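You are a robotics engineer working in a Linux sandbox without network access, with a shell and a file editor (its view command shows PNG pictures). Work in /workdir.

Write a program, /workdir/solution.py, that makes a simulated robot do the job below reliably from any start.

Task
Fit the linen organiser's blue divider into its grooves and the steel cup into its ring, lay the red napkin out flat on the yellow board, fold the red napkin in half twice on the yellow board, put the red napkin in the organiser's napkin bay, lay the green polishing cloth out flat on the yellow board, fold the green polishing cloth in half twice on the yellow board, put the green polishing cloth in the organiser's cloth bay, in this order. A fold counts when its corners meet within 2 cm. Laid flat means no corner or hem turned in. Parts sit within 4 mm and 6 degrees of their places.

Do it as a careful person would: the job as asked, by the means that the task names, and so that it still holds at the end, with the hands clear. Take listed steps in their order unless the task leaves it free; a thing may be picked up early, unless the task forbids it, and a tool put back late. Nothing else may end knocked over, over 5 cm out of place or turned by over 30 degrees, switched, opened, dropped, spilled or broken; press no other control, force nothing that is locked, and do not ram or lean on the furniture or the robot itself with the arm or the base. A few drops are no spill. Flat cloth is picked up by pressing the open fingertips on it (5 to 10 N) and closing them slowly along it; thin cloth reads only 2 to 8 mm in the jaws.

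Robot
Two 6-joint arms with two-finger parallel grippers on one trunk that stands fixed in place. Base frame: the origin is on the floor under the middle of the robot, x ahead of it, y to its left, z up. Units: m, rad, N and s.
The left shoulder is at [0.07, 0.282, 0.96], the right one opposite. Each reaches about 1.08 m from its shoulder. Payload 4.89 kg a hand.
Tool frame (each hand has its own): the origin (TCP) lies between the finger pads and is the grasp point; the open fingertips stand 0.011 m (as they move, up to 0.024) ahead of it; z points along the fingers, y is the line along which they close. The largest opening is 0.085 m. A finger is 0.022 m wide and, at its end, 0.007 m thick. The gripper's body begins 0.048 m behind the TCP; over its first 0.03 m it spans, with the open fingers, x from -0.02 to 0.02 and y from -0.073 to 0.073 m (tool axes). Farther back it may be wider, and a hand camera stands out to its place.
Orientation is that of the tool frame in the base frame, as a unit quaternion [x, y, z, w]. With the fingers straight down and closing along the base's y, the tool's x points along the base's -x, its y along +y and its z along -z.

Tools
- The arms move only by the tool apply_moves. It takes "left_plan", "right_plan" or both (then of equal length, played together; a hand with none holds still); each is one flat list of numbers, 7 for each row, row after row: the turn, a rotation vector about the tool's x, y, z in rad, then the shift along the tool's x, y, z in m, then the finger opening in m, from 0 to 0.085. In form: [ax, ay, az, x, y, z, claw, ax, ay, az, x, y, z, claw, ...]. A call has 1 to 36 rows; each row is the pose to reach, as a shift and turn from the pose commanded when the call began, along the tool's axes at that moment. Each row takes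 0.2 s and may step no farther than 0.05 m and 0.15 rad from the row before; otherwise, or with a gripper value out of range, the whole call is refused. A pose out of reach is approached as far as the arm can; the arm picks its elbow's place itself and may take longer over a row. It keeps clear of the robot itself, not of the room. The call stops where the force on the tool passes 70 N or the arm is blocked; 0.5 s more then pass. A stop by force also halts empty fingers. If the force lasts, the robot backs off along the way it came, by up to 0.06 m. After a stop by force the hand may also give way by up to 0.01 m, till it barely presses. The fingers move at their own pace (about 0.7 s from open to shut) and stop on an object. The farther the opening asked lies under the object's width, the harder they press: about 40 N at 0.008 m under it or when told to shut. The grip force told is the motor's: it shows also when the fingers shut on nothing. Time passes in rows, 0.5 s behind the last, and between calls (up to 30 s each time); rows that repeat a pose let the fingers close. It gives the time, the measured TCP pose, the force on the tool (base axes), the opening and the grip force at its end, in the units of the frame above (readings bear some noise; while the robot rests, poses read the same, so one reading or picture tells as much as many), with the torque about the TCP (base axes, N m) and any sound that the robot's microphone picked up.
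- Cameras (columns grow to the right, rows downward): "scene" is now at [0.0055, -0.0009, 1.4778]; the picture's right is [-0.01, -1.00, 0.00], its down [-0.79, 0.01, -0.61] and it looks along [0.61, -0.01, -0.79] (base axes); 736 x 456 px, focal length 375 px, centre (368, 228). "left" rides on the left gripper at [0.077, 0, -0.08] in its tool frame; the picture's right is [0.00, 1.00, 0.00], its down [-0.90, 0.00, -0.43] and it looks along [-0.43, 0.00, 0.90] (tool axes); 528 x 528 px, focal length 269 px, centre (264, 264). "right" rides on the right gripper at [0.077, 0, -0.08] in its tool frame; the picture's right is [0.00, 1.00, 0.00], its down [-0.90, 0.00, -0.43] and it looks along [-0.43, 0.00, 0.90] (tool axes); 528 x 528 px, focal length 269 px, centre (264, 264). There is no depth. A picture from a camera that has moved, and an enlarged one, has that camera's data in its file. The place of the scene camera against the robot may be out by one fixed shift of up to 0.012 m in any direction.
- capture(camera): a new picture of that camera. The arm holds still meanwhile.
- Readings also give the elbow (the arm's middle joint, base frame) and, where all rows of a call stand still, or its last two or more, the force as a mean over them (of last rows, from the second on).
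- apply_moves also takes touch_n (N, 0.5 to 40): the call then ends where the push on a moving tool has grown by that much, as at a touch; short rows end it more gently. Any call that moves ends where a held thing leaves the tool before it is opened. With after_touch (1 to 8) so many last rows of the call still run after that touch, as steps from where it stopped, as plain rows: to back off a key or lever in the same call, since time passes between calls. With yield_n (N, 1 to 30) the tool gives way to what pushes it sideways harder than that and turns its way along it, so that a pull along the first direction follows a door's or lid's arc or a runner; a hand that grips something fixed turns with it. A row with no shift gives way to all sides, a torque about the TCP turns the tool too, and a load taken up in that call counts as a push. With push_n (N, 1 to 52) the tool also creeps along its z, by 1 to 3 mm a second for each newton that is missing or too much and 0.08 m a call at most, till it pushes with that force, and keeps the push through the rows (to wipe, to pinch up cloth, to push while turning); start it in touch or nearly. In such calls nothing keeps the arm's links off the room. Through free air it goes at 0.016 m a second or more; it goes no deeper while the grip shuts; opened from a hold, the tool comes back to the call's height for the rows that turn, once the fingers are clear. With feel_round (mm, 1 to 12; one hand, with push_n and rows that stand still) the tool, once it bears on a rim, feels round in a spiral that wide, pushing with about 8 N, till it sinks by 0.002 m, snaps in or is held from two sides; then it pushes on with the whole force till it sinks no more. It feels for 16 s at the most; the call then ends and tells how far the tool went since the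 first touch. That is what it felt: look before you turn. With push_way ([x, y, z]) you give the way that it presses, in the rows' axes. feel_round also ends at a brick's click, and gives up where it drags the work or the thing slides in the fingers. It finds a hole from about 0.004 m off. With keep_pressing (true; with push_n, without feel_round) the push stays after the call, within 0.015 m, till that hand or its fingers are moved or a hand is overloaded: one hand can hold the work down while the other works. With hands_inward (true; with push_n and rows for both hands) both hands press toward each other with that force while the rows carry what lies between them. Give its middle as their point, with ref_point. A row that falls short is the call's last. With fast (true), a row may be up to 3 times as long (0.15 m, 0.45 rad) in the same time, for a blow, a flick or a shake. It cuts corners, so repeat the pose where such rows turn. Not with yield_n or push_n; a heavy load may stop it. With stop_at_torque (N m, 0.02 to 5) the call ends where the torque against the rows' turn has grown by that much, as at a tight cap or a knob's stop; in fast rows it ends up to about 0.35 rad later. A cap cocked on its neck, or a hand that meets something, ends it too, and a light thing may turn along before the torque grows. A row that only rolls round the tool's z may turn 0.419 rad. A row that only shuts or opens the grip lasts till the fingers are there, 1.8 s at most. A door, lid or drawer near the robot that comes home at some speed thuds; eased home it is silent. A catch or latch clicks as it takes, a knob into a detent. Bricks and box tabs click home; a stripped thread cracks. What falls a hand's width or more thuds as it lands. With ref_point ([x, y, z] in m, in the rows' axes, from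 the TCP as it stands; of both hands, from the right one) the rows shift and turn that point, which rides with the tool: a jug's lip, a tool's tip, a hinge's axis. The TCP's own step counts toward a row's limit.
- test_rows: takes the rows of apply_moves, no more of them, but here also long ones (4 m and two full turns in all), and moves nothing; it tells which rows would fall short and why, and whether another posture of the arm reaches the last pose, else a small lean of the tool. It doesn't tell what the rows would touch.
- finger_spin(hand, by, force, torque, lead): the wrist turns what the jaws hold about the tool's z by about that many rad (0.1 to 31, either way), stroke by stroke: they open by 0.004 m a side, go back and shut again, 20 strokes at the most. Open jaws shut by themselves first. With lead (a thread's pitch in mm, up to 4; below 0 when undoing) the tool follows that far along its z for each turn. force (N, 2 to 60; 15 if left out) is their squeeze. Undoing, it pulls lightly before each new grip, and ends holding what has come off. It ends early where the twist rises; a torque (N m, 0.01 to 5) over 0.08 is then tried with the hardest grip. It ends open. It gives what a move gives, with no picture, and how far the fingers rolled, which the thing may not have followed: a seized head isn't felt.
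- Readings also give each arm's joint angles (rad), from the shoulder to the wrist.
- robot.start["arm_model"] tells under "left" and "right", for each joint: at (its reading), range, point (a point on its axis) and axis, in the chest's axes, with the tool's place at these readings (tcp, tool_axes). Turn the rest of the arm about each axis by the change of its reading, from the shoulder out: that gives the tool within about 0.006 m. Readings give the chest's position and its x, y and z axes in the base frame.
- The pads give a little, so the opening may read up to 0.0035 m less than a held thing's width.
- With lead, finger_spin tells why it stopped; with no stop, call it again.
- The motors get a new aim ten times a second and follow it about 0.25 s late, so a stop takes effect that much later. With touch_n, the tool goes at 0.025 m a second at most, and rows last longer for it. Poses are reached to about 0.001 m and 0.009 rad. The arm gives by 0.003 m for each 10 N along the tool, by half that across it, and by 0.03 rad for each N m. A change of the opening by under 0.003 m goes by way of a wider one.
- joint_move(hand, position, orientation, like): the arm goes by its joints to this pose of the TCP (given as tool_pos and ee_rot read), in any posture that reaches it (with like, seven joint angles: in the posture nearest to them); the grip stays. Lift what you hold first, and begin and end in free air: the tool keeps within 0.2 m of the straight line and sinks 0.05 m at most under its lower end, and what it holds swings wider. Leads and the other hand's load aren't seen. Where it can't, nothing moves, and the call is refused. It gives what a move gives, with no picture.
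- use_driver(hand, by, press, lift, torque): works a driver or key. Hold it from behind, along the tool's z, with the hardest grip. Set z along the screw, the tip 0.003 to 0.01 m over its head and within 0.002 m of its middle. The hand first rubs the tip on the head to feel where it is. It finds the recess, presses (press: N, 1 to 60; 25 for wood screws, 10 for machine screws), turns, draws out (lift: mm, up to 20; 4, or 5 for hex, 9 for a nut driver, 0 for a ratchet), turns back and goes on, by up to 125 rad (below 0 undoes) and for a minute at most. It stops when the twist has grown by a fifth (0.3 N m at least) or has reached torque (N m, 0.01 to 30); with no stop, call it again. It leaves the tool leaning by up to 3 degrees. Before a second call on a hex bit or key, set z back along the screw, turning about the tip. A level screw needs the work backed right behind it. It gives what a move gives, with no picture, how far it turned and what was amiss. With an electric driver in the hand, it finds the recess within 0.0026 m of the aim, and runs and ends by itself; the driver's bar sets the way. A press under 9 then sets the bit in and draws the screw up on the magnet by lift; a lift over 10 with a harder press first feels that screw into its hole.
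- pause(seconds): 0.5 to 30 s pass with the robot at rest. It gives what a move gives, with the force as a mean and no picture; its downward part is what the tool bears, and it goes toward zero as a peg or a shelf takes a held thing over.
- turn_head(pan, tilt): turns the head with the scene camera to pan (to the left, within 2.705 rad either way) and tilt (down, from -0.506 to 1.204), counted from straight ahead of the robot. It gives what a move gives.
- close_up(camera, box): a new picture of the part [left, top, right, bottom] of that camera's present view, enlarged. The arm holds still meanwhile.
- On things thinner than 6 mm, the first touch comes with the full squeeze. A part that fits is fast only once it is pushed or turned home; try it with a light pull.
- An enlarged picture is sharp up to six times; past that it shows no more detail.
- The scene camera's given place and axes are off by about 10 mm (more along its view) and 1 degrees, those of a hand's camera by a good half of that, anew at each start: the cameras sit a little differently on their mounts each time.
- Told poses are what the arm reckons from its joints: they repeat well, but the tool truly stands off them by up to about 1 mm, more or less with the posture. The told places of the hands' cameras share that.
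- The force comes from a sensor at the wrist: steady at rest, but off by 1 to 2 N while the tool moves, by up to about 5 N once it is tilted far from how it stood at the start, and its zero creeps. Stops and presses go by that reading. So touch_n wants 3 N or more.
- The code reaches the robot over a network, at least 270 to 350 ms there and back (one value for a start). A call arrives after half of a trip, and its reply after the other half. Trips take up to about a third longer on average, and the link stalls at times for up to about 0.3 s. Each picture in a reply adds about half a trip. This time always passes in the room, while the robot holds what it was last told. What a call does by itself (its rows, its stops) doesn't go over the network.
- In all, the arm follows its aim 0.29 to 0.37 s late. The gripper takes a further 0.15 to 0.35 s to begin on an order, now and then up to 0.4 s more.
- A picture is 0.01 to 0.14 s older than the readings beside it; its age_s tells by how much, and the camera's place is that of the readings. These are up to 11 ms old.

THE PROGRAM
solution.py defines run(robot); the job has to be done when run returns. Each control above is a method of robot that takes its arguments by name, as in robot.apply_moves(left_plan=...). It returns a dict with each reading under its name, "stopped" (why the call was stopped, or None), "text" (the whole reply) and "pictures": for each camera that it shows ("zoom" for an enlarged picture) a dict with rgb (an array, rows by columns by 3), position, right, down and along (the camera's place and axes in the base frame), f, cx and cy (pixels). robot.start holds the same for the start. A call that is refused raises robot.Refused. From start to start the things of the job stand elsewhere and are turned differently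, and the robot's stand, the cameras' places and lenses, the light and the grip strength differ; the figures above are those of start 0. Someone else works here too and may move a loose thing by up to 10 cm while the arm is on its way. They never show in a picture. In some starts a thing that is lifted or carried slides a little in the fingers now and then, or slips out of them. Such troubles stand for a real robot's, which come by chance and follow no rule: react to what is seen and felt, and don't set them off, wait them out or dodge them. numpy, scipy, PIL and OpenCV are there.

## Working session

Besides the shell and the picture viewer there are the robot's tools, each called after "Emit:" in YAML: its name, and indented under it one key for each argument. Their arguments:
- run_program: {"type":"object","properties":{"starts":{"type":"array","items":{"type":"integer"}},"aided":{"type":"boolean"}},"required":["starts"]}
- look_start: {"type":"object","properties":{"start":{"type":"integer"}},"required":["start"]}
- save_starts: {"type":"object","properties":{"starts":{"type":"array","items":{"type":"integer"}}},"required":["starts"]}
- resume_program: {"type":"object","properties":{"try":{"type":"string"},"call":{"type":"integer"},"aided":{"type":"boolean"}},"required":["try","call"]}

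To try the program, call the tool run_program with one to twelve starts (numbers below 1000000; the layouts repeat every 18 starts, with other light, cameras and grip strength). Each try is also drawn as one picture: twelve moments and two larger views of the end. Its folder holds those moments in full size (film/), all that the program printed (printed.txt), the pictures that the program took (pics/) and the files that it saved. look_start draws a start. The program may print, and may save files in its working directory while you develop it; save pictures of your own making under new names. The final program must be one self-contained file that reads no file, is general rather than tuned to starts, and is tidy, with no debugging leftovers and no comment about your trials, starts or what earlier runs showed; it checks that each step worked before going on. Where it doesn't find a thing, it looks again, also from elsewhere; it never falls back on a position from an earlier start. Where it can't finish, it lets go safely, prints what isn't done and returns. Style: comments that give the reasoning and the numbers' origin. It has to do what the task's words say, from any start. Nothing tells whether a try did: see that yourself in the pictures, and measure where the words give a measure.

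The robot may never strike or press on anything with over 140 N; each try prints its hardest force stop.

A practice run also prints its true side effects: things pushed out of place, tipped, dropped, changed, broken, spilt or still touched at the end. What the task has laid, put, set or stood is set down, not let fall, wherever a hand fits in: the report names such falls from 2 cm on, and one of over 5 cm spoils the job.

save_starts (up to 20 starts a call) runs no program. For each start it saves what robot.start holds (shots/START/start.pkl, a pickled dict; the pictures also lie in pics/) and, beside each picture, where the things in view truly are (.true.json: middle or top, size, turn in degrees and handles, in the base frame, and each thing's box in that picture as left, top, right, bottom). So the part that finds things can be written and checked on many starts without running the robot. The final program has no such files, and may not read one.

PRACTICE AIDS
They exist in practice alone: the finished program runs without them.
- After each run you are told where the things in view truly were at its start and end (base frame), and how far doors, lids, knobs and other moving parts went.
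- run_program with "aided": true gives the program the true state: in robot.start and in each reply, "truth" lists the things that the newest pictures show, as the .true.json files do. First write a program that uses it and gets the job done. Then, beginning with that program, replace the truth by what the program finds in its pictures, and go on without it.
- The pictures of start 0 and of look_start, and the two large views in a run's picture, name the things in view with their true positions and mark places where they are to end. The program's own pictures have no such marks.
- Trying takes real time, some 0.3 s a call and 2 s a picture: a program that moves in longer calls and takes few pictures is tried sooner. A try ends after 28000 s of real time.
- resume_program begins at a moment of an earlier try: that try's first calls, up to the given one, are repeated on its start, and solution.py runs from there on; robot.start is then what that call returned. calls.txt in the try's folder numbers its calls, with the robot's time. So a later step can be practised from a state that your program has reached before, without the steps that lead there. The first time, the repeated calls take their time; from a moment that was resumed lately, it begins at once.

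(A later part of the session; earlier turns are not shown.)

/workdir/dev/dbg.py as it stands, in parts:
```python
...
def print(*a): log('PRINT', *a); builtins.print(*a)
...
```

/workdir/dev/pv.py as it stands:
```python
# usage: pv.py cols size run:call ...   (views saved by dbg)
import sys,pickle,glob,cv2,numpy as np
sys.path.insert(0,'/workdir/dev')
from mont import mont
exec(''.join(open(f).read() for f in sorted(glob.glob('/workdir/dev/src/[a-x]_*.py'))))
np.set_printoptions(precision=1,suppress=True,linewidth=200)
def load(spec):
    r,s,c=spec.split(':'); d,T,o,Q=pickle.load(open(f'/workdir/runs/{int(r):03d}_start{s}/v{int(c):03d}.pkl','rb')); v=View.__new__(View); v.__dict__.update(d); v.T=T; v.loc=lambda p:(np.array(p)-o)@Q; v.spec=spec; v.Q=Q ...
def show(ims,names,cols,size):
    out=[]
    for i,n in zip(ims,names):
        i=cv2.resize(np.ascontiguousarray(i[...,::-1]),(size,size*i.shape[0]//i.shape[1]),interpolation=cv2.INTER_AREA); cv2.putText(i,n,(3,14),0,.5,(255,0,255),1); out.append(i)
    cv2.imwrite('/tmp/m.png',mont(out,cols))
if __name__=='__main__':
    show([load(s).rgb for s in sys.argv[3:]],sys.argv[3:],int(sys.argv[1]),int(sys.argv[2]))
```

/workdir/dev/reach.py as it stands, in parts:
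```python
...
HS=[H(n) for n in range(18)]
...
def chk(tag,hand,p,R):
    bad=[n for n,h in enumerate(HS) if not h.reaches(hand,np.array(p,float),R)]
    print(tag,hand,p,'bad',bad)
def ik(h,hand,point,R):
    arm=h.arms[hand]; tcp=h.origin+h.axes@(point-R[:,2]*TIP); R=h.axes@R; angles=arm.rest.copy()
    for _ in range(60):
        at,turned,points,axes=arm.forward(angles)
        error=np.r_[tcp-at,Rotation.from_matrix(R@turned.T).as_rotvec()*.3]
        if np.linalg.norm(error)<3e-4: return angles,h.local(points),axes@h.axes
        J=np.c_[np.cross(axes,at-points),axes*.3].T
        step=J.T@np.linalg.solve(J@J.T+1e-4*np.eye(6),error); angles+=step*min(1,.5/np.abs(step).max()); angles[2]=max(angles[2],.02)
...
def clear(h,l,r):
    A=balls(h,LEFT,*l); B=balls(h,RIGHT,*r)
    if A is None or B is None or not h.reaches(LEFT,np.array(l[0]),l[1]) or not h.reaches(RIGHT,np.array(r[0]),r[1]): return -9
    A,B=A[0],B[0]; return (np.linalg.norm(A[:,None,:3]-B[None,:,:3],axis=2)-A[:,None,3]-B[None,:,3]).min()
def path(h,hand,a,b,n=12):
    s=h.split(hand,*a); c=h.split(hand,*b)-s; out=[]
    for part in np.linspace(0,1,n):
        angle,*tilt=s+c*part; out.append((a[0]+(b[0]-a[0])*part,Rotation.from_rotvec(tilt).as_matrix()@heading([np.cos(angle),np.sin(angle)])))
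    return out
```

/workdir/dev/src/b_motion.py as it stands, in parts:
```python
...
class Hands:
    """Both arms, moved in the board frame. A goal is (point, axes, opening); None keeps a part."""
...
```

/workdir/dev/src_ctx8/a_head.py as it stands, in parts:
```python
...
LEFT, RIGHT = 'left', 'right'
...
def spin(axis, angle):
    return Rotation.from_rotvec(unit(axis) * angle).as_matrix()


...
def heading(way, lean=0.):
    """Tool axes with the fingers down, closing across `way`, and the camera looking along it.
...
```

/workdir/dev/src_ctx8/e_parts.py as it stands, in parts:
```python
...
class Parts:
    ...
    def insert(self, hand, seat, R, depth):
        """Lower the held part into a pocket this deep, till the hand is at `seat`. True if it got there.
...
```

View /tmp/m.png

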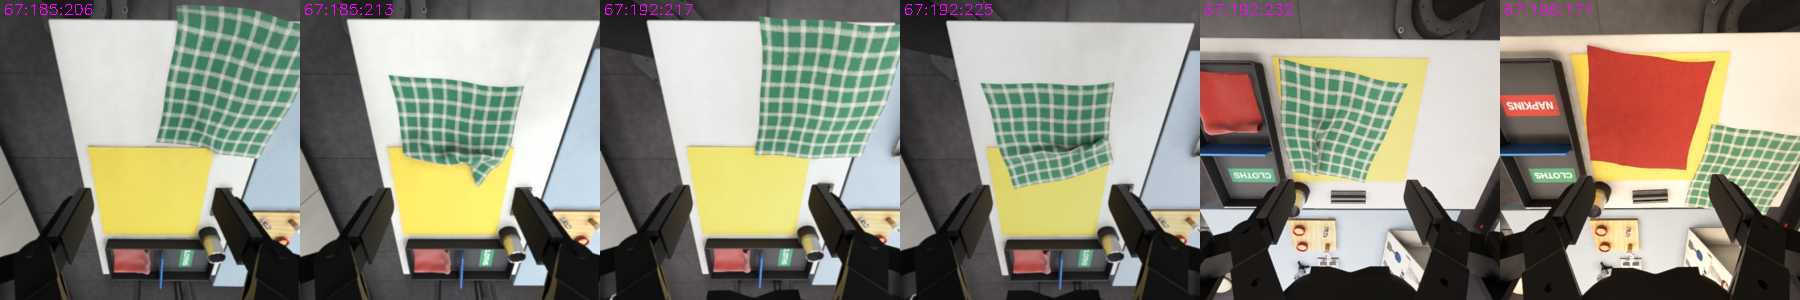

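```bash
cd /workdir; cat > /tmp/a.py <<'E'
import sys; sys.path.insert(0,'/workdir/dev')
from reach import *
def Rr(roll,lean=0): return spin(U,roll)@heading(U,lean)
def cl(tag,l,r):
    c=[int(1000*clear(h,l,r)) for h in HS]; print(tag,[(n,x) for n,x in enumerate(c) if x<45])
for roll in (1,.95,.9,.85):
    for lean in (0,-.2,-.35): chk(f'R {roll} {lean}',RIGHT,(-.175,-.205,-.02),Rr(roll,lean))
for lean in (0,.2,.35,.5):
  for roll in (1,.9):
    L=((-.375,-.205,-.02),Rr(roll,lean))
    cl(f'L {roll} {lean} | park',L,Hands.PARKS[RIGHT])
    cl(f'L {roll} {lean} | .11,.03',L,((.115,.03,.15),Rr(.9)))
    cl(f'L {roll} {lean} | -.15,-.1',L,((-.15,-.1,.12),Rr(.85)))
E
python3 /tmp/a.py
```

```text
R 1 0 right (-0.175, -0.205, -0.02) bad [4, 5, 7, 11, 16]
R 1 -0.2 right (-0.175, -0.205, -0.02) bad [11, 16]
R 1 -0.35 right (-0.175, -0.205, -0.02) bad [11, 16]
R 0.95 0 right (-0.175, -0.205, -0.02) bad [4, 11, 16]
R 0.95 -0.2 right (-0.175, -0.205, -0.02) bad [11, 16]
R 0.95 -0.35 right (-0.175, -0.205, -0.02) bad [11, 16]
R 0.9 0 right (-0.175, -0.205, -0.02) bad [11, 16]
R 0.9 -0.2 right (-0.175, -0.205, -0.02) bad [11, 16]
R 0.9 -0.35 right (-0.175, -0.205, -0.02) bad [11, 16]
R 0.85 0 right (-0.175, -0.205, -0.02) bad [11, 16]
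R 0.85 -0.2 right (-0.175, -0.205, -0.02) bad [11, 16]
R 0.85 -0.35 right (-0.175, -0.205, -0.02) bad [16]
L 1 0 | park [(5, -12), (7, -12), (11, 11), (16, 42)]
L 1 0 | .11,.03 [(5, -14), (7, -14), (11, 1), (16, 29)]
L 1 0 | -.15,-.1 [(5, -6), (7, -6), (11, 3), (16, 28)]
L 0.9 0 | park [(5, -26), (7, -27), (11, 0), (16, 35)]
L 0.9 0 | .11,.03 [(5, -26), (7, -26), (11, -7), (16, 23)]
L 0.9 0 | -.15,-.1 [(5, -14), (7, -14), (11, 0), (16, 27)]
L 1 0.2 | park [(5, 23), (7, 22)]
L 1 0.2 | .11,.03 [(5, 10), (7, 10), (11, 41)]
L 1 0.2 | -.15,-.1 [(5, 7), (7, 7), (11, 33)]
L 0.9 0.2 | park [(5, 13), (7, 13)]
L 0.9 0.2 | .11,.03 [(5, 1), (7, 1), (11, 35)]
L 0.9 0.2 | -.15,-.1 [(5, 0), (7, 0), (11, 30)]
L 1 0.35 | park []
L 1 0.35 | .11,.03 []
L 1 0.35 | -.15,-.1 [(5, 37), (7, 37)]
L 0.9 0.35 | park []
L 0.9 0.35 | .11,.03 [(5, 38), (7, 38)]
L 0.9 0.35 | -.15,-.1 [(5, 33), (7, 32)]
L 1 0.5 | park []
L 1 0.5 | .11,.03 []
L 1 0.5 | -.15,-.1 []
L 0.9 0.5 | park []
L 0.9 0.5 | .11,.03 []
L 0.9 0.5 | -.15,-.1 []
```

```bash
cd /workdir; cat > /tmp/a.py <<'E'
import sys; sys.path.insert(0,'/workdir/dev')
from reach import *
np.set_printoptions(precision=2)
def Rr(roll,lean=0): return spin(U,roll)@heading(U,lean)
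print(HS[16].arms[RIGHT].limits.T)
for n in (16,11,5,4):
  for roll,lean in ((1,0),(.85,0),(.8,0),(1,-.35),(1,-.5),(1,-.65),(.9,-.5),(.9,-.65),(1,.4)):
    s=ik(HS[n],RIGHT,np.array((-.175,-.205,-.02)),Rr(roll,lean)); print(n,roll,lean,None if s is None else s[0]) if n in(16,11) else 0
for roll in (1,.9,.8):
    for lean in (0,-.35,-.5,-.65): chk(f'R {roll} {lean}',RIGHT,(-.175,-.205,-.02),Rr(roll,lean))
E
python3 /tmp/a.py
```

```text
[[-2.97 -1.66  0.03 -1.15 -2.97 -3.05]
 [ 2.97  1.95  2.86  4.76  2.97  3.05]]
16 1 0 [-0.08  1.68  2.73  5.2   0.88  1.01]
16 0.85 0 [0.05 1.43 2.79 4.92 1.04 1.03]
16 0.8 0 [0.09 1.32 2.8  4.79 1.09 1.04]
16 1 -0.35 [-0.35  1.42  2.84  4.32  0.53  0.28]
16 1 -0.5 [-0.36  1.06  2.82  3.61  0.51 -0.01]
16 1 -0.65 [-0.35  0.81  2.72  2.98  0.53 -0.25]
16 0.9 -0.5 [-0.3   0.95  2.81  3.57  0.59  0.14]
16 0.9 -0.65 [-0.3   0.74  2.72  3.    0.59 -0.09]
16 1 0.4 [0.61 1.41 2.59 5.03 1.82 1.47]
11 1 0 [-0.3   1.65  2.76  5.04  0.73  0.77]
11 0.85 0 [-0.16  1.38  2.81  4.77  0.92  0.83]
11 0.8 0 [-0.12  1.27  2.81  4.65  0.97  0.85]
11 1 -0.35 [-0.45  1.13  2.82  3.84  0.54  0.08]
11 1 -0.5 [-0.44  0.84  2.75  3.19  0.54 -0.16]
11 1 -0.65 [-0.42  0.7   2.63  2.69  0.57 -0.36]
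11 0.9 -0.5 [-0.39  0.76  2.74  3.19  0.61 -0.01]
11 0.9 -0.65 [-0.38  0.65  2.62  2.72  0.62 -0.21]
11 1 0.4 [0.32 1.49 2.61 5.15 1.57 1.33]
R 1 0 right (-0.175, -0.205, -0.02) bad [4, 5, 7, 11, 16]
R 1 -0.35 right (-0.175, -0.205, -0.02) bad [11, 16]
R 1 -0.5 right (-0.175, -0.205, -0.02) bad [16]
R 1 -0.65 right (-0.175, -0.205, -0.02) bad []
R 0.9 0 right (-0.175, -0.205, -0.02) bad [11, 16]
R 0.9 -0.35 right (-0.175, -0.205, -0.02) bad [11, 16]
R 0.9 -0.5 right (-0.175, -0.205, -0.02) bad []
R 0.9 -0.65 right (-0.175, -0.205, -0.02) bad []
R 0.8 0 right (-0.175, -0.205, -0.02) bad [11, 16]
R 0.8 -0.35 right (-0.175, -0.205, -0.02) bad [16]
R 0.8 -0.5 right (-0.175, -0.205, -0.02) bad []
R 0.8 -0.65 right (-0.175, -0.205, -0.02) bad []
```

```bash
cd /workdir && wc -l dev/src/* && cat dev/mk.sh && cat dev/src/a_head.py dev/src/b_motion.py
```

```text
   89 dev/src/a_head.py
  175 dev/src/b_motion.py
  190 dev/src/c_vision.py
  149 dev/src/d_eyes.py
  232 dev/src/e_parts.py
  336 dev/src/f_cloths.py
   33 dev/src/g_run.py
 1204 total
#!/bin/bash
cd /workdir/dev; cat src/[a-x]_*.py "$@" > ../solution.py; python3 -m py_compile ../solution.py && echo ok
"""Stock the linen organiser: fit the divider and the cup, then fold and stow both cloths.

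All places are in the board frame. Its origin is the middle of the yellow board's top, u points to
the organiser, v runs from the napkin bay to the cloth bay, and z is up. A hand's pose is the point
where its shut fingertips meet, with the tool's axes as the columns of a matrix.
"""
from functools import partial

import cv2
import numpy as np
from scipy.spatial.transform import Rotation

U, V, UP = np.eye(3)
LEFT, RIGHT = 'left', 'right'
HANDS = (LEFT, RIGHT)

# The things' own measures (m).
BOARD = np.array([.152, .147])      # half sizes
TABLE = -.004                       # the board is 4 mm thick
LABEL = np.array([.060, .022])      # half sizes of the label on each bay's floor
DIVIDER = np.array([.0825, .0025, .0275])   # half sizes
DIVIDER_FOOT = .002                 # its lower edge while it stands in its rest
CUP_RADIUS, CUP_HEIGHT = .025, .070
CLOTHS = {'red': .25, 'green': .26}         # both are squares
# The organiser, measured from the middle between its grooves.
FLOOR, WALL, RING_TOP = .001, .031, .024
LABELS = {'red': -.090 * V, 'green': .090 * V}
BAYS = {'red': -.087 * V, 'green': .087 * V}
RING = np.array([-.1172, .1440, 0])

# The gripper (m).
OPEN = .085
FINGER = .007                       # a finger's thickness at its end
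TIP = .024                          # the shut fingertips, ahead of the TCP
CAMERA = np.array([.077, 0, -.080 - TIP])   # the hand camera, from the shut fingertips
WRIST = .266                        # the wrist, behind the shut fingertips


class Unfinished(Exception):
    """A step could not be done, in spite of its retries."""


def unit(v):
    return np.asarray(v, float) / np.linalg.norm(v)


def flat(p):
    return np.array([p[0], p[1], 0.])


def spin(axis, angle):
    return Rotation.from_rotvec(unit(axis) * angle).as_matrix()


def bearing(v):
    return float(np.arctan2(v[1], v[0]))


def wrap(angle, period=2 * np.pi):
    return (angle + period / 2) % period - period / 2


def heading(way, lean=0.):
    """Tool axes with the fingers down, closing across `way`, and the camera looking along it.

    A positive lean swings the fingers toward `way`.
    """
    x = -unit(flat(way))
    return np.column_stack([x, np.cross(-UP, x), -UP]) @ spin(-V, lean)


def ground(point):
    """The height of what lies under a point: the board or the table."""
    return 0. if (np.abs(point[:2]) < BOARD).all() else TABLE


def fit(residuals, guess, spread, gates):
    """Gauss-Newton fit that trusts `guess` within `spread` and ignores residuals over each gate."""
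    guess, spread = np.array(guess, float), np.array(spread, float)
    x = guess.copy()
    for gate in gates:
        r = residuals(x)
        slopes = np.column_stack([(residuals(x + step * 1e-3) - r) * 1e3 for step in np.diag(spread)])
        weights = np.clip(1 - (r / gate) ** 2, 0, 1) ** 2 / gate ** 2
        x = x - spread * np.linalg.solve(slopes.T @ (slopes * weights[:, None]) + np.eye(len(x)),
                                         slopes.T @ (weights * r) + (x - guess) / spread)
    return x


# ---------------------------------------------------------------- moving

class Arm:
    """One arm's kinematics in the base frame, from the model that the robot gives at the start."""

    def __init__(self, model, chest, chest_axes):
        live = [i for i, axis in enumerate(model['axis']) if np.any(axis)]
        self.rest = np.array(model['at'])[live]
        self.limits = np.array(model['range'])[live]
        self.points = np.array(model['point'])[live] @ chest_axes + chest
        self.axes = np.array([unit(model['axis'][i]) for i in live]) @ chest_axes
        self.tcp = np.array(model['tcp']) @ chest_axes + chest
        self.tool = (np.array(model['tool_axes']) @ chest_axes).T

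    def forward(self, angles):
        R, shift, points, axes = np.eye(3), np.zeros(3), [], []
        turns = Rotation.from_rotvec(self.axes * (angles - self.rest)[:, None]).as_matrix()
        for turn, point, axis in zip(turns, self.points, self.axes):
            points.append(R @ point + shift)
            axes.append(R @ axis)
            shift = shift + R @ (point - turn @ point)
            R = R @ turn
        return R @ self.tcp + shift, R @ self.tool, np.array(points), np.array(axes)

    def reaches(self, tcp, R):
        """Whether the pose has a posture with the elbow still bent and no joint at its stop."""
        angles = self.rest.copy()
        for _ in range(30):
            at, turned, points, axes = self.forward(angles)
            error = np.r_[tcp - at, Rotation.from_matrix(R @ turned.T).as_rotvec() * .3]
            if np.linalg.norm(error) < 3e-4:
                angles[5] = wrap(angles[5])
                slack = min((angles - self.limits[:, 0]).min(), (self.limits[:, 1] - angles).min())
                return angles[2] > .25 and slack > .05
            J = np.c_[np.cross(axes, at - points), axes * .3].T
            step = J.T @ np.linalg.solve(J @ J.T + 1e-4 * np.eye(6), error)
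            angles += step * min(1, .5 / np.abs(step).max())
            angles[2] = max(angles[2], .02)
        return False


class Hands:
    """Both arms, moved in the board frame. A goal is (point, axes, opening); None keeps a part."""

    PARKS = {LEFT: (np.array([-.40, .10, .19]), heading(U)), RIGHT: (np.array([.08, -.30, .19]), heading(V))}
    CLEAR = .10     # fingertips this high pass over everything on the work table

    def __init__(self, robot):
        self.robot = robot
        self.last = dict(robot.start)
        self.origin, self.axes = np.zeros(3), np.eye(3)
        self.offset = {hand: np.zeros(3) for hand in HANDS}     # where a tool truly stands, from its reading
        chest = np.array(self.last['chest position']), np.array(self.last['chest axes'])
        self.arms = {hand: Arm(self.last['arm_model'][hand], *chest) for hand in HANDS}
        self.claw = {hand: min(OPEN, self.gap(hand)) for hand in HANDS}

    def call(self, control, **arguments):
        reply = getattr(self.robot, control)(**arguments)
        self.last.update(reply)
        return reply

    def local(self, point):
        return (np.array(point) - self.origin) @ self.axes

    def rot(self, hand):
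        return self.axes.T @ Rotation.from_quat(self.last[hand + '_ee_rot']).as_matrix()

    def pos(self, hand):
        return self.local(self.last[hand + '_tool_pos']) + self.offset[hand] + self.rot(hand)[:, 2] * TIP

    def gap(self, hand):
        return self.last[hand + '_finger_gap']

    def holds(self, hand):
        """Shut on nothing, the fingers read 0; one layer of cloth reads 1.5 mm."""
        return self.claw[hand] == 0 and self.gap(hand) > .0005

    def force(self, hand):
        return np.array(self.last[hand + '_ft_force']) @ self.axes

    def reaches(self, hand, point, R):
        return self.arms[hand].reaches(self.origin + self.axes @ (point - R[:, 2] * TIP), self.axes @ R)

    def outward(self, hand, point):
        """The level way from the arm's first joint to the point."""
        return flat(point - self.local(self.arms[hand].points[0]))

    def down(self, hand):
        """Straight down, in the hand's axes."""
        return [float(x) for x in -self.rot(hand)[2]]

    def play(self, paths, **options):
        """Run each hand's list of goals as rows. Returns why it stopped early, or None."""
        count = max(map(len, paths.values()))
        for first in range(0, count, 36):
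            plans = {}
            for hand, path in paths.items():
                if first and np.linalg.norm(path[min(first, len(path)) - 1][0] - self.pos(hand)) > .03:
                    return 'out of reach'
                R0 = self.rot(hand)
                tcp = self.pos(hand) - R0[:, 2] * TIP
                rows = []
                for point, R, claw in (path + path[-1:] * (count - len(path)))[first:first + 36]:
                    rows += [*Rotation.from_matrix(R0.T @ R).as_rotvec(), *(point - R[:, 2] * TIP - tcp) @ R0, claw]
                    self.claw[hand] = claw
                plans[hand + '_plan'] = [float(x) for x in rows]
            stopped = self.call('apply_moves', **plans, **options)['stopped']
            if stopped:
                return stopped
        return None

    def split(self, hand, point, R):
        """The tool's axes as a heading angle and a tilt vector.

        The wrist cannot roll through the heading that faces the arm's own base, so the angle is
        counted from the opposite one. The wrist stands 0.127 m beside the plane of the arm.
        """
        hinge = np.cross(-UP, R[:, 2])
        sine = np.linalg.norm(hinge)
        tilt = hinge / max(sine, 1e-9) * np.arctan2(sine, -R[2, 2])
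        way = -(Rotation.from_rotvec(-tilt).as_matrix() @ R)[:, 0]
        out = self.outward(hand, point - R[:, 2] * WRIST)
        middle = bearing(out) + (1 if hand == LEFT else -1) * np.arcsin(.127 / np.linalg.norm(out))
        return np.r_[middle + wrap(bearing(way) - middle), tilt]

    def go(self, goals, step=.04, turn=.13, hold=0, **options):
        """Move the hands together along straight lines through their goals, then hold for some rows."""
        goals = {hand: goal if isinstance(goal, list) else [goal] for hand, goal in goals.items()}
        paths = {hand: [(self.pos(hand), self.rot(hand), self.claw[hand])] for hand in goals}
        for leg in range(max(map(len, goals.values()))):
            legs, rows = {}, 1
            for hand, goal in goals.items():
                a = paths[hand][-1]
                b = [old if new is None else new for old, new in zip(a, goal[min(leg, len(goal) - 1)])]
                start = self.split(hand, *a[:2])
                change = self.split(hand, *b[:2]) - start
                angle = np.linalg.norm(change)
                rows = max(rows, (np.linalg.norm(b[0] - a[0]) + TIP * angle) / step, angle / turn)
                legs[hand] = a[0], b[0] - a[0], start, change, b[2]
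            rows = int(np.ceil(rows))
            for hand, (point, shift, start, change, claw) in legs.items():
                for part in np.arange(1, rows + 1) / rows:
                    angle, *tilt = start + change * part
                    R = Rotation.from_rotvec(tilt).as_matrix() @ heading([np.cos(angle), np.sin(angle)])
                    paths[hand].append((point + shift * part, R, claw))
        return self.play({hand: path[1:] + path[-1:] * hold for hand, path in paths.items()}, **options)

    def travel(self, goals, hold=1):
        """Go up, across and down to each hand's goal."""
        def raised(point):
            return flat(point) + UP * max(point[2], self.CLEAR)
        for inward in (0, .03):     # a stretched arm can rise only if it also draws in
            starts = {hand: self.pos(hand) - unit(self.outward(hand, self.pos(hand))) * inward for hand in goals}
            stopped = self.go({hand: [(raised(starts[hand]), None, None), (raised(point), R, claw), (point, R, claw)]
                               for hand, (point, R, claw) in goals.items()}, step=.045, hold=hold)
            if stopped and stopped != 'out of reach' and 'left the tool' not in stopped:
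                raise Unfinished('an arm was stopped on its way: ' + stopped)
            if all(np.linalg.norm(self.pos(hand) - goal[0]) < .03 for hand, goal in goals.items()):
                return

    def park(self, *hands):
        away = [hand for hand in hands if np.linalg.norm(self.pos(hand) - self.PARKS[hand][0]) > .02]
        if away:
            self.travel({hand: (*self.PARKS[hand], OPEN) for hand in away}, hold=0)

    def grip(self, claw, *hands):
        self.claw.update({hand: claw for hand in hands})
        self.call('apply_moves', **{hand + '_plan': [0.] * 6 + [float(claw)] for hand in hands})

    def press(self, hand, force, rows, **options):
        """Creep straight down until the hand pushes with this force."""
        return self.play({hand: [(self.pos(hand), self.rot(hand), self.claw[hand])] * rows},
                         push_n=force, push_way=self.down(hand), **options)
```

```bash
cd /workdir && cat dev/src/f_cloths.py
```

```text
# ---------------------------------------------------------------- the cloths

def corners_of(outline, angle):
    """The outline's corners, by their sides in the turned frame: (-, -), (+, -), (+, +), (-, +).

    Blur rounds a corner off by about a pixel, 2 mm, which is added again.
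    """
    ways = np.array([-U - V, U - V, U + V, V - U]) @ spin(UP, angle).T
    return outline[(outline @ ways.T).argmax(0)] + ways * .002


def slant(outline, edge):
    """How far most of the outline is turned from the board's edges. What hangs off the table is left out."""
    chords = np.roll(outline, -12, 0) - np.roll(outline, 12, 0)
    chords = chords[(outline[:, 1] > edge + .005) & (outline[:, 0] > outline[:, 0].max() - .2)]
    return np.angle(np.sum((chords[:, 0] + 1j * chords[:, 1]) ** 4)) / 4


def pose_of(corners):
    """The middle of four corners, and how far their sides are turned."""
    sides = np.roll(corners, -1, 0) - corners
    return corners.mean(0), bearing(sides[0] - sides[2] + np.cross(sides[1] - sides[3], UP))


def measures(corners, length, width):
    """Whether the corners make this rectangle, to the 2 cm that the job allows."""
    sides = np.linalg.norm(np.roll(corners, -1, 0) - corners, axis=1)
    diagonals = np.linalg.norm(corners[:2] - corners[2:], axis=1)
    misses = np.r_[np.sort(sides) - [width, width, length, length], diagonals - np.hypot(length, width)]
    return np.abs(misses).max() < .025


def short(claw):
    """How far the fingertips stand behind their shut place at this opening."""
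    return TIP - np.interp(claw, (0, .02, .04, .06, OPEN), (TIP, .0237, .0222, .0185, .011))


def rolled(roll):
    """Tool axes with the fingers swung from straight down toward +v, closing in that same plane."""
    return spin(U, roll) @ heading(U)


class Cloths:
    """Lays out, folds and stows the cloths.

    A pinch leaves a lasting crease, which shortens the cloth and spoils the folds. So a cloth is
    slid till a hem sticks out over the table's edge, and is taken there with a finger on each face.
    """

    OVERHANG = .022     # a longer hem droops too steeply to be scooped up
    SPOT = np.array([.015, -.01, 0])    # where an open cloth lies: all on the board, and far from the other one
    P = dict(roll=.55, low=.042, near=-.029, grip=.065, arc=.8, inset=.055, wall=.042)
    BITE = .019         # how much of it comes between the pads

    def __init__(self, hands, eyes):
        self.hands, self.eyes = hands, eyes
        self.corners = None     # of the cloth in work, as last seen

    def find(self, colour, first=RIGHT):
        """The cloth's outline. The right camera sees all of the board, the left one the table before it."""
        stations = {RIGHT: ((0, -.11, .34), V), LEFT: ((-.30, 0, .33), U)}
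        for hand in sorted(HANDS, key=lambda hand: hand != first):
            self.hands.park(*set(HANDS) - {hand})
            outline = self.eyes.look(hand, *stations[hand]).cloth(colour)
            if outline is not None:
                return outline
        raise Unfinished(f'the {colour} cloth was not found')

    def slide(self, hand, point, R, legs, claw=OPEN):
        """Press the open fingertips on a point, and draw the cloth along. Each leg is (place, turn, opening)."""
        hands = self.hands
        hands.park(*set(HANDS) - {hand})
        point = flat(point) + UP * (ground(point) - short(claw))
        hands.travel({hand: (point + UP * .08, R, claw)}, hold=0)
        hands.go({hand: [(point + UP * height, R, claw) for height in (.04, .025, .015, .009, .005)]}, hold=1)
        stops = [np.r_[hands.pos(hand)[:2], 0, claw]] * 4
        for place, angle, claw in legs:
            change = np.r_[place[:2], angle, claw] - stops[-1]
            rows = int(max(np.linalg.norm(change[:2]) / .012, abs(change[2]) / .06, abs(change[3]) / .003)) + 2
            stops += list(stops[-1] + np.outer(np.arange(1, rows + 1) / rows, change))
            stops += stops[-1:] * (5 if abs(change[3]) > .001 else 0)      # the fingers start up to 0.75 s late
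        stops += stops[-1:]
        for first in range(0, len(stops), 36):
            height = hands.pos(hand)[2] + short(hands.claw[hand])
            hands.play({hand: [(np.array([u, v, height - short(claw)]), spin(UP, angle) @ R, claw)
                               for u, v, angle, claw in stops[first:first + 36]]}, push_n=5)
        hands.go({hand: (hands.pos(hand) + UP * .05, None, None)}, step=.025)

    def scoop(self, hand, u):
        """Take the hem that sticks out over the table's edge. True if the fingers hold it.

        Shut on straight, the drooping hem would buckle. So the lower finger first rises along the
        table's face till it carries the hem, and then stays where it is while the upper one comes down.
        """
        hands, R, claw = self.hands, rolled(1.), .06

        def lower_tip(v, z, claw):
            tip = np.array([u, self.eyes.edge + v, TABLE + z])
            return tip + R[:, 2] * short(claw) + np.cross(U, R[:, 2]) * claw / 2, R, claw
        hands.travel({hand: lower_tip(-.028, -.028, claw)}, hold=0)
        hands.go({hand: lower_tip(-.004, -.028, claw)}, step=.01, hold=1)
        hands.go({hand: [lower_tip(-.004, 0, claw)] + [lower_tip(-.003, .001, left) for left in np.linspace(.05, 0, 6)]},
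                 step=.008, hold=1)
        hands.grip(0, hand)
        if hands.holds(hand):
            return True
        self.draw_out(hand)
        return False

    def draw_out(self, *holding):
        """Open a little, and draw the lower finger out from under the hem."""
        hands = self.hands
        hands.grip(.012, *holding)
        back = {hand: unit(flat(-hands.rot(hand)[:, 2])) for hand in holding}
        hands.go({hand: [(hands.pos(hand) + back[hand] * x + UP * z, None, None) for x, z in ((.03, .003), (.04, .04))]
                  for hand in holding}, step=.008)

    def carry(self, grips, stops, step=.02, hold=0):
        """Move the hands, each at its own u, through stops of (v, z, roll)."""
        return self.hands.go({hand: [(np.array([u, v, z]), rolled(roll), None) for v, z, roll in stops]
                              for hand, u in grips.items()}, step=step, hold=hold)

    # The board's edge is a wall to a hem that meets it squarely, and the fingers cannot climb it
    # either. So a cloth comes onto the board by stages, with a look after each.

    def slant_at_corner(self, middle, hem, post, angle):
        """Turn the cloth a little, and bring its leading hem up to the board's corner at `post`."""
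        side, ahead = np.sign(post[1]), spin(UP, angle) @ U
        by = -side * .17 - angle        # turned farther, too much of the cloth would hang off the table
        pivot = post - ahead * ((post - hem.mean(0)) @ ahead)
        turned = pivot + spin(UP, by) @ (middle - pivot)
        end = turned + post - pivot - U * .008 + V * side * max(.06 - abs(turned[1]), 0)
        self.slide(LEFT, middle, spin(UP, -by) @ heading(U), [(turned, by, OPEN), (end, by, OPEN)])

    def arch(self, hem, post, angle):
        """Bring a hem over the board's corner at `post`: shut by a little, the fingers raise an arch in it."""
        side, turn = np.sign(post[1]), spin(UP, angle)
        near = (hem - post) @ turn
        start = post + turn @ np.array([near[np.abs(near[:, 1] + side * .01) < .02, 0].mean() - .014, -side * .009, 0])
        by = -side * max(.4 + side * angle, 0)
        end = post + spin(UP, angle + by) @ np.array([-.003, -side * .009, 0])
        self.slide(LEFT, start, turn @ heading(U), [(start, 0, .037), (end, by, .037), (end, by, .055)], .055)

    def zip_over(self, outline, middle, hem, behind, angle):
        """Where a hem crosses the board's edge aslant, the part on the board lifts the next part up.

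        The more aslant, the gentler that ramp; but a cloth by the table's edge would hang too far off it.
        """
        pivot, by, claw = middle, 0., .075
        if len(behind):
            lead = np.sign(hem[:, 1].mean() - behind[:, 1].mean())
            pivot = behind[(behind[:, 1] * lead).argmax()]
            by = -lead * max((.33 if middle[1] < 0 else .5) + lead * angle, 0)
        u = min(middle[0], -BOARD[0] - .09)
        side = outline[np.abs(outline[:, 0] - u) < .015, 1].max()
        start = np.array([u, min(middle[1] + .02, side - .055), 0])
        turned = pivot + spin(UP, by) @ (start - pivot)
        # Pushed under the other cloth, the +v side would buckle. So it stays back as the cloth turns.
        v = min(turned[1], start[1] + .125 * min(by, 0))
        last = -BOARD[0] - .016
        aslant = last - claw / 2 * abs(np.sin(angle + by))
        # Rubbed to and fro along the edge, the hem has little friction left to hold it back.
        strokes = np.linspace(turned[0], aslant, 2 * int(abs(aslant - turned[0]) / .009) + 1)
        legs = [(np.array([u, v - .02 * (i % 2), 0]), by, claw) for i, u in enumerate(strokes)]
        self.slide(LEFT, start, spin(UP, angle) @ heading(U), legs + [(np.array([last, min(v, .01), 0]), -angle, claw)], claw)

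    def draw_in(self, outline, middle, angle):
        """Press on the part of the cloth that is over the board's edge, and draw the rest after it."""
        across = np.clip(outline[np.abs(outline[:, 0] + BOARD[0] - .025) < .001, 1], -BOARD[1], BOARD[1])
        point = np.array([-BOARD[0] + .015, (across.min() + across.max()) / 2, 0])
        end = (point - middle) @ spin(UP, angle) + self.SPOT + V * min(middle[1] - self.SPOT[1], 0)
        self.slide(RIGHT, point, heading(U), [(point + U * .03, 0, OPEN), (end, -angle, OPEN)])

    def make_room(self):
        """Draw the green cloth back if it reaches into the red one's place, as it may after freeing the cup."""
        outline, corner = self.find('green', LEFT), self.SPOT + (V - U) * (CLOTHS['red'] / 2 + .008)
        over = outline[outline[:, 1] < corner[1], 0].max(initial=-1) - corner[0]
        if over > 0:
            middle = outline.mean(0)
            self.slide(LEFT, middle, heading(U), [(middle - U * (over + .005), 0, OPEN)])

    def lay_out(self, colour):
        """Bring the open cloth to the middle of the board."""
        size, step, hand = CLOTHS[colour], -BOARD[0], LEFT
        if colour == 'red':
            self.make_room()
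        for _ in range(9):
            outline = self.find(colour, hand)
            corners = corners_of(outline, slant(outline, self.eyes.edge))
            angle = bearing(corners[2] - corners[1]) - np.pi / 2
            ahead, middle, hand = spin(UP, angle) @ U, corners.mean(0), LEFT
            whole = outline[(outline - corners[1]) @ ahead > -.014]
            hem = whole[np.abs(whole[:, 1]) < BOARD[1]]
            behind = hem[hem[:, 0] < step + .002]
            post = np.array([step, np.sign(middle[1]) * BOARD[1], 0])
            if middle[0] > step + .05:
                middle, angle = pose_of(corners)
                if np.abs(middle - self.SPOT).max() < .01 and abs(angle) < .06:
                    if measures(corners, size, size) and cv2.contourArea(np.float32(outline[:, :2])) > .88 * size ** 2:
                        self.corners = corners
                        return
                    break
                self.slide(RIGHT, middle, spin(UP, angle) @ heading(V), [(self.SPOT, -angle, OPEN)])
                hand = RIGHT
            elif len(hem) and hem[:, 0].min() > step + .03:
                self.draw_in(outline, corners[1:3].mean(0) - ahead * size / 2, angle)
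                hand = RIGHT
            elif len(behind) < len(hem) - 6:
                self.zip_over(outline, middle, hem, behind, angle)
            elif post[1] * angle < -.006 and (post - corners[1]) @ ahead < .028:
                self.arch(whole, post, angle)
            else:
                self.slant_at_corner(middle, corners[1:3], post, angle)
        raise Unfinished(f'the {colour} cloth would not lie flat on the board')

    def look(self, colour):
        outline = self.find(colour)
        self.corners = corners_of(outline, slant(outline, self.eyes.edge))
        return self.corners

    def present(self, colour, u, quarters=0):
        """Turn the cloth, and slide it till its -v hem sticks out over the table's edge. Returns its corners."""
        hem, corners, turn = self.eyes.edge - self.OVERHANG, np.roll(self.corners, quarters, 0), quarters * np.pi / 2
        lengths = np.linalg.norm(corners[[3, 2]] - corners[:2], axis=1)
        packet = lengths.mean() < .2
        for _ in range(5):
            if packet:      # it stands out straight, but its thick fold ends 13 mm beyond the hems
                corners[1] += unit(corners[2] - corners[1]) * .013
                middle, angle = corners.mean(0), bearing(corners[1] - corners[0])
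            else:           # its hem droops, so that is told by the far side
                corners[:2] = corners[[3, 2]] + [unit(side) * n for side, n in zip(corners[:2] - corners[[3, 2]], lengths)]
                middle, angle = pose_of(corners)
            misses = corners[:2, 1] - hem
            if abs(corners[:2, 0].mean() - u) < .012 and abs(misses.mean()) < .005 and np.abs(misses).max() < .009:
                return corners
            end = np.array([u, hem, 0]) + (middle - corners[:2].mean(0)) @ spin(UP, angle)
            legs = [(0 * U, -angle, OPEN)] if turn else []
            self.slide(RIGHT, middle, spin(UP, angle + turn) @ heading(V), legs + [(end, -angle, OPEN)])
            corners, turn = self.look(colour), 0.
        raise Unfinished(f"the {colour} cloth's hem would not come to the table's edge")

    def retreat(self, colour):
        """After a missed scoop, slide the cloth back from the table's edge, to measure it anew."""
        middle = self.look(colour).mean(0)
        self.slide(RIGHT, middle, heading(V), [(middle * U, 0, OPEN)])
        self.look(colour)

    def fold_once(self, colour):
        """Lift the cloth by two corners, lay its free hem down, and lay the held hem on that one."""
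        hands, edge, size = self.hands, self.eyes.edge, CLOTHS[colour]
        for _ in range(3):
            corners = self.present(colour, .01)
            grips = {LEFT: corners[0, 0] + .018, RIGHT: corners[1, 0] - .018}
            # This pose swings the right shoulder out of the place where the left wrist goes to scoop.
            hands.travel({RIGHT: (np.array([grips[RIGHT], .03, .15]), rolled(.9), .06)}, hold=0)
            if self.scoop(LEFT, grips[LEFT]):
                self.carry({LEFT: grips[LEFT]}, [(edge, .004, .5)])
                if self.scoop(RIGHT, grips[RIGHT]):
                    break
                self.draw_out(LEFT)
            self.retreat(colour)
        else:
            raise Unfinished(f'the {colour} cloth could not be taken by its corners')
        hang, hem = size - self.BITE, -size / 4
        # Drawn in over the table's edge, the free hem is stroked backward and cannot turn under.
        self.carry(grips, [(edge + .007, .03, .5), (-.12, .15, .4), (-.12, hang + .02, .3), (edge - .033, hang + .02, .3),
                           (edge - .033, hang - .035, .3)], hold=2)
        self.carry(grips, [(hem + .06, hang - .035, .3), (hem + .15, hang - .123, .3), (hem + .085, .07, .35)], .013, 2)
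        shifts = {}
        for hand, index, settling in ((LEFT, 0, .006), (RIGHT, 1, 0)):      # let go, the left corner falls back a little
            u = corners[index, 0]
            outline = self.eyes.snap(hand).cloth(colour, (u - .15, hem - .05), (u + .15, hem + .08), 2000)
            free = np.array([u, hem, 0]) if outline is None else corners_of(outline, 0)[index]
            shifts[hand] = free - corners[index] + V * settling
        across = np.mean([shift[0] for shift in shifts.values()])
        hands.go({hand: [(np.array([grips[hand] + across, edge + shift[1] + v, z]), rolled(.9), None)
                         for v, z in ((.02, .035), (.003, .019))] for hand, shift in shifts.items()}, step=.01, hold=1)
        self.draw_out(*grips)
        if not measures(self.look(colour), size, size / 2):
            raise Unfinished(f"the {colour} cloth's first fold is not true")

    def fold_again(self, colour):
        """Carry one end of the strip over onto the other. If the strip hung, its two layers would splay."""
        size, quarters = CLOTHS[colour], -1
        for _ in range(3):
            corners, quarters = self.present(colour, -.062, quarters), 0
            grip = min(corners[0, 0] + self.P['grip'], -.058)     # only the left hand can roll over; it reaches no farther
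            self.hands.park(RIGHT)
            if self.scoop(LEFT, grip):
                start, end = self.eyes.edge - .003, corners[3, 1] - self.BITE + .002
                # The arc is flatter than a half circle, so that it leaves the other end lying still.
                radius = (end - start) / 2
                self.carry({LEFT: grip}, [(start + radius * (1 - np.cos(angle)), self.P['arc'] * radius * np.sin(angle), roll)
                                          for angle, roll in np.linspace((.3, 1.), (2.6, -.9), 9)], .015)
                self.carry({LEFT: grip + corners[3, 0] - corners[0, 0] + .003}, [(end, .019, -.9)], .01, 1)
                self.draw_out(LEFT)
                if measures(self.look(colour), size / 2, size / 2):
                    return
            self.retreat(colour)
            if not measures(self.corners, size, size / 2):
                break
        raise Unfinished(f"the {colour} cloth's second fold is not true")

    def stow(self, colour):
        """Take the packet by its open side, where the fold beside the fingers keeps the layers in line."""
        hands, edge, hang, quarters = self.hands, self.eyes.edge, CLOTHS[colour] / 2 - self.BITE, 1
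        self.eyes.find_organiser()
        for _ in range(3):
            corners, quarters = self.present(colour, .03, quarters), 0
            grip = corners[0, 0] + self.P['inset']
            if self.scoop(RIGHT, grip):
                break
            self.retreat(colour)
        else:
            raise Unfinished(f'the folded {colour} cloth could not be taken')
        self.carry({RIGHT: grip}, [(edge + .007, .03, .9), (-.14, .18, .7)])
        u, v, _ = self.eyes.in_organiser(BAYS[colour]) + U * (grip - corners[:2, 0].mean())
        self.carry({RIGHT: u}, [(v + .025, .18, .7)], hold=2)
        # The packet is laid down taut. The jaws stay flat and high: a sharp bend in them would last.
        roll, low, near = self.P['roll'], self.P['low'], self.P['near']
        self.carry({RIGHT: u}, [(v + .025, hang + .03, .7), (v + self.P['wall'], hang + .005, .7), (v + .01, hang - .02, .7),
                                (v + near, low, roll)], .01, 1)
        hands.grip(.012, RIGHT)
        self.carry({RIGHT: u}, [(v + near - .03 * np.sin(roll), low + .03 * np.cos(roll), roll), (v - .05, .12, roll)], .008)
        if not self.stowed(colour, self.eyes.look(RIGHT, *self.eyes.OVER_BAYS)):
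            raise Unfinished(f'the {colour} cloth does not lie folded in its bay')

    def stowed(self, colour, view):
        bay, half = self.eyes.in_organiser(BAYS[colour])[:2], CLOTHS[colour] / 2
        outline = view.cloth(colour, bay - .13, bay + .13)
        if outline is None:
            return False
        # Off the board, the pale border is added all round, and the packet's height enlarges it too.
        middle, _, size = rectangle(outline)
        return np.abs(middle[:2] - bay).max() < .03 and half - .03 < size[1] and size[0] < half + .045
```

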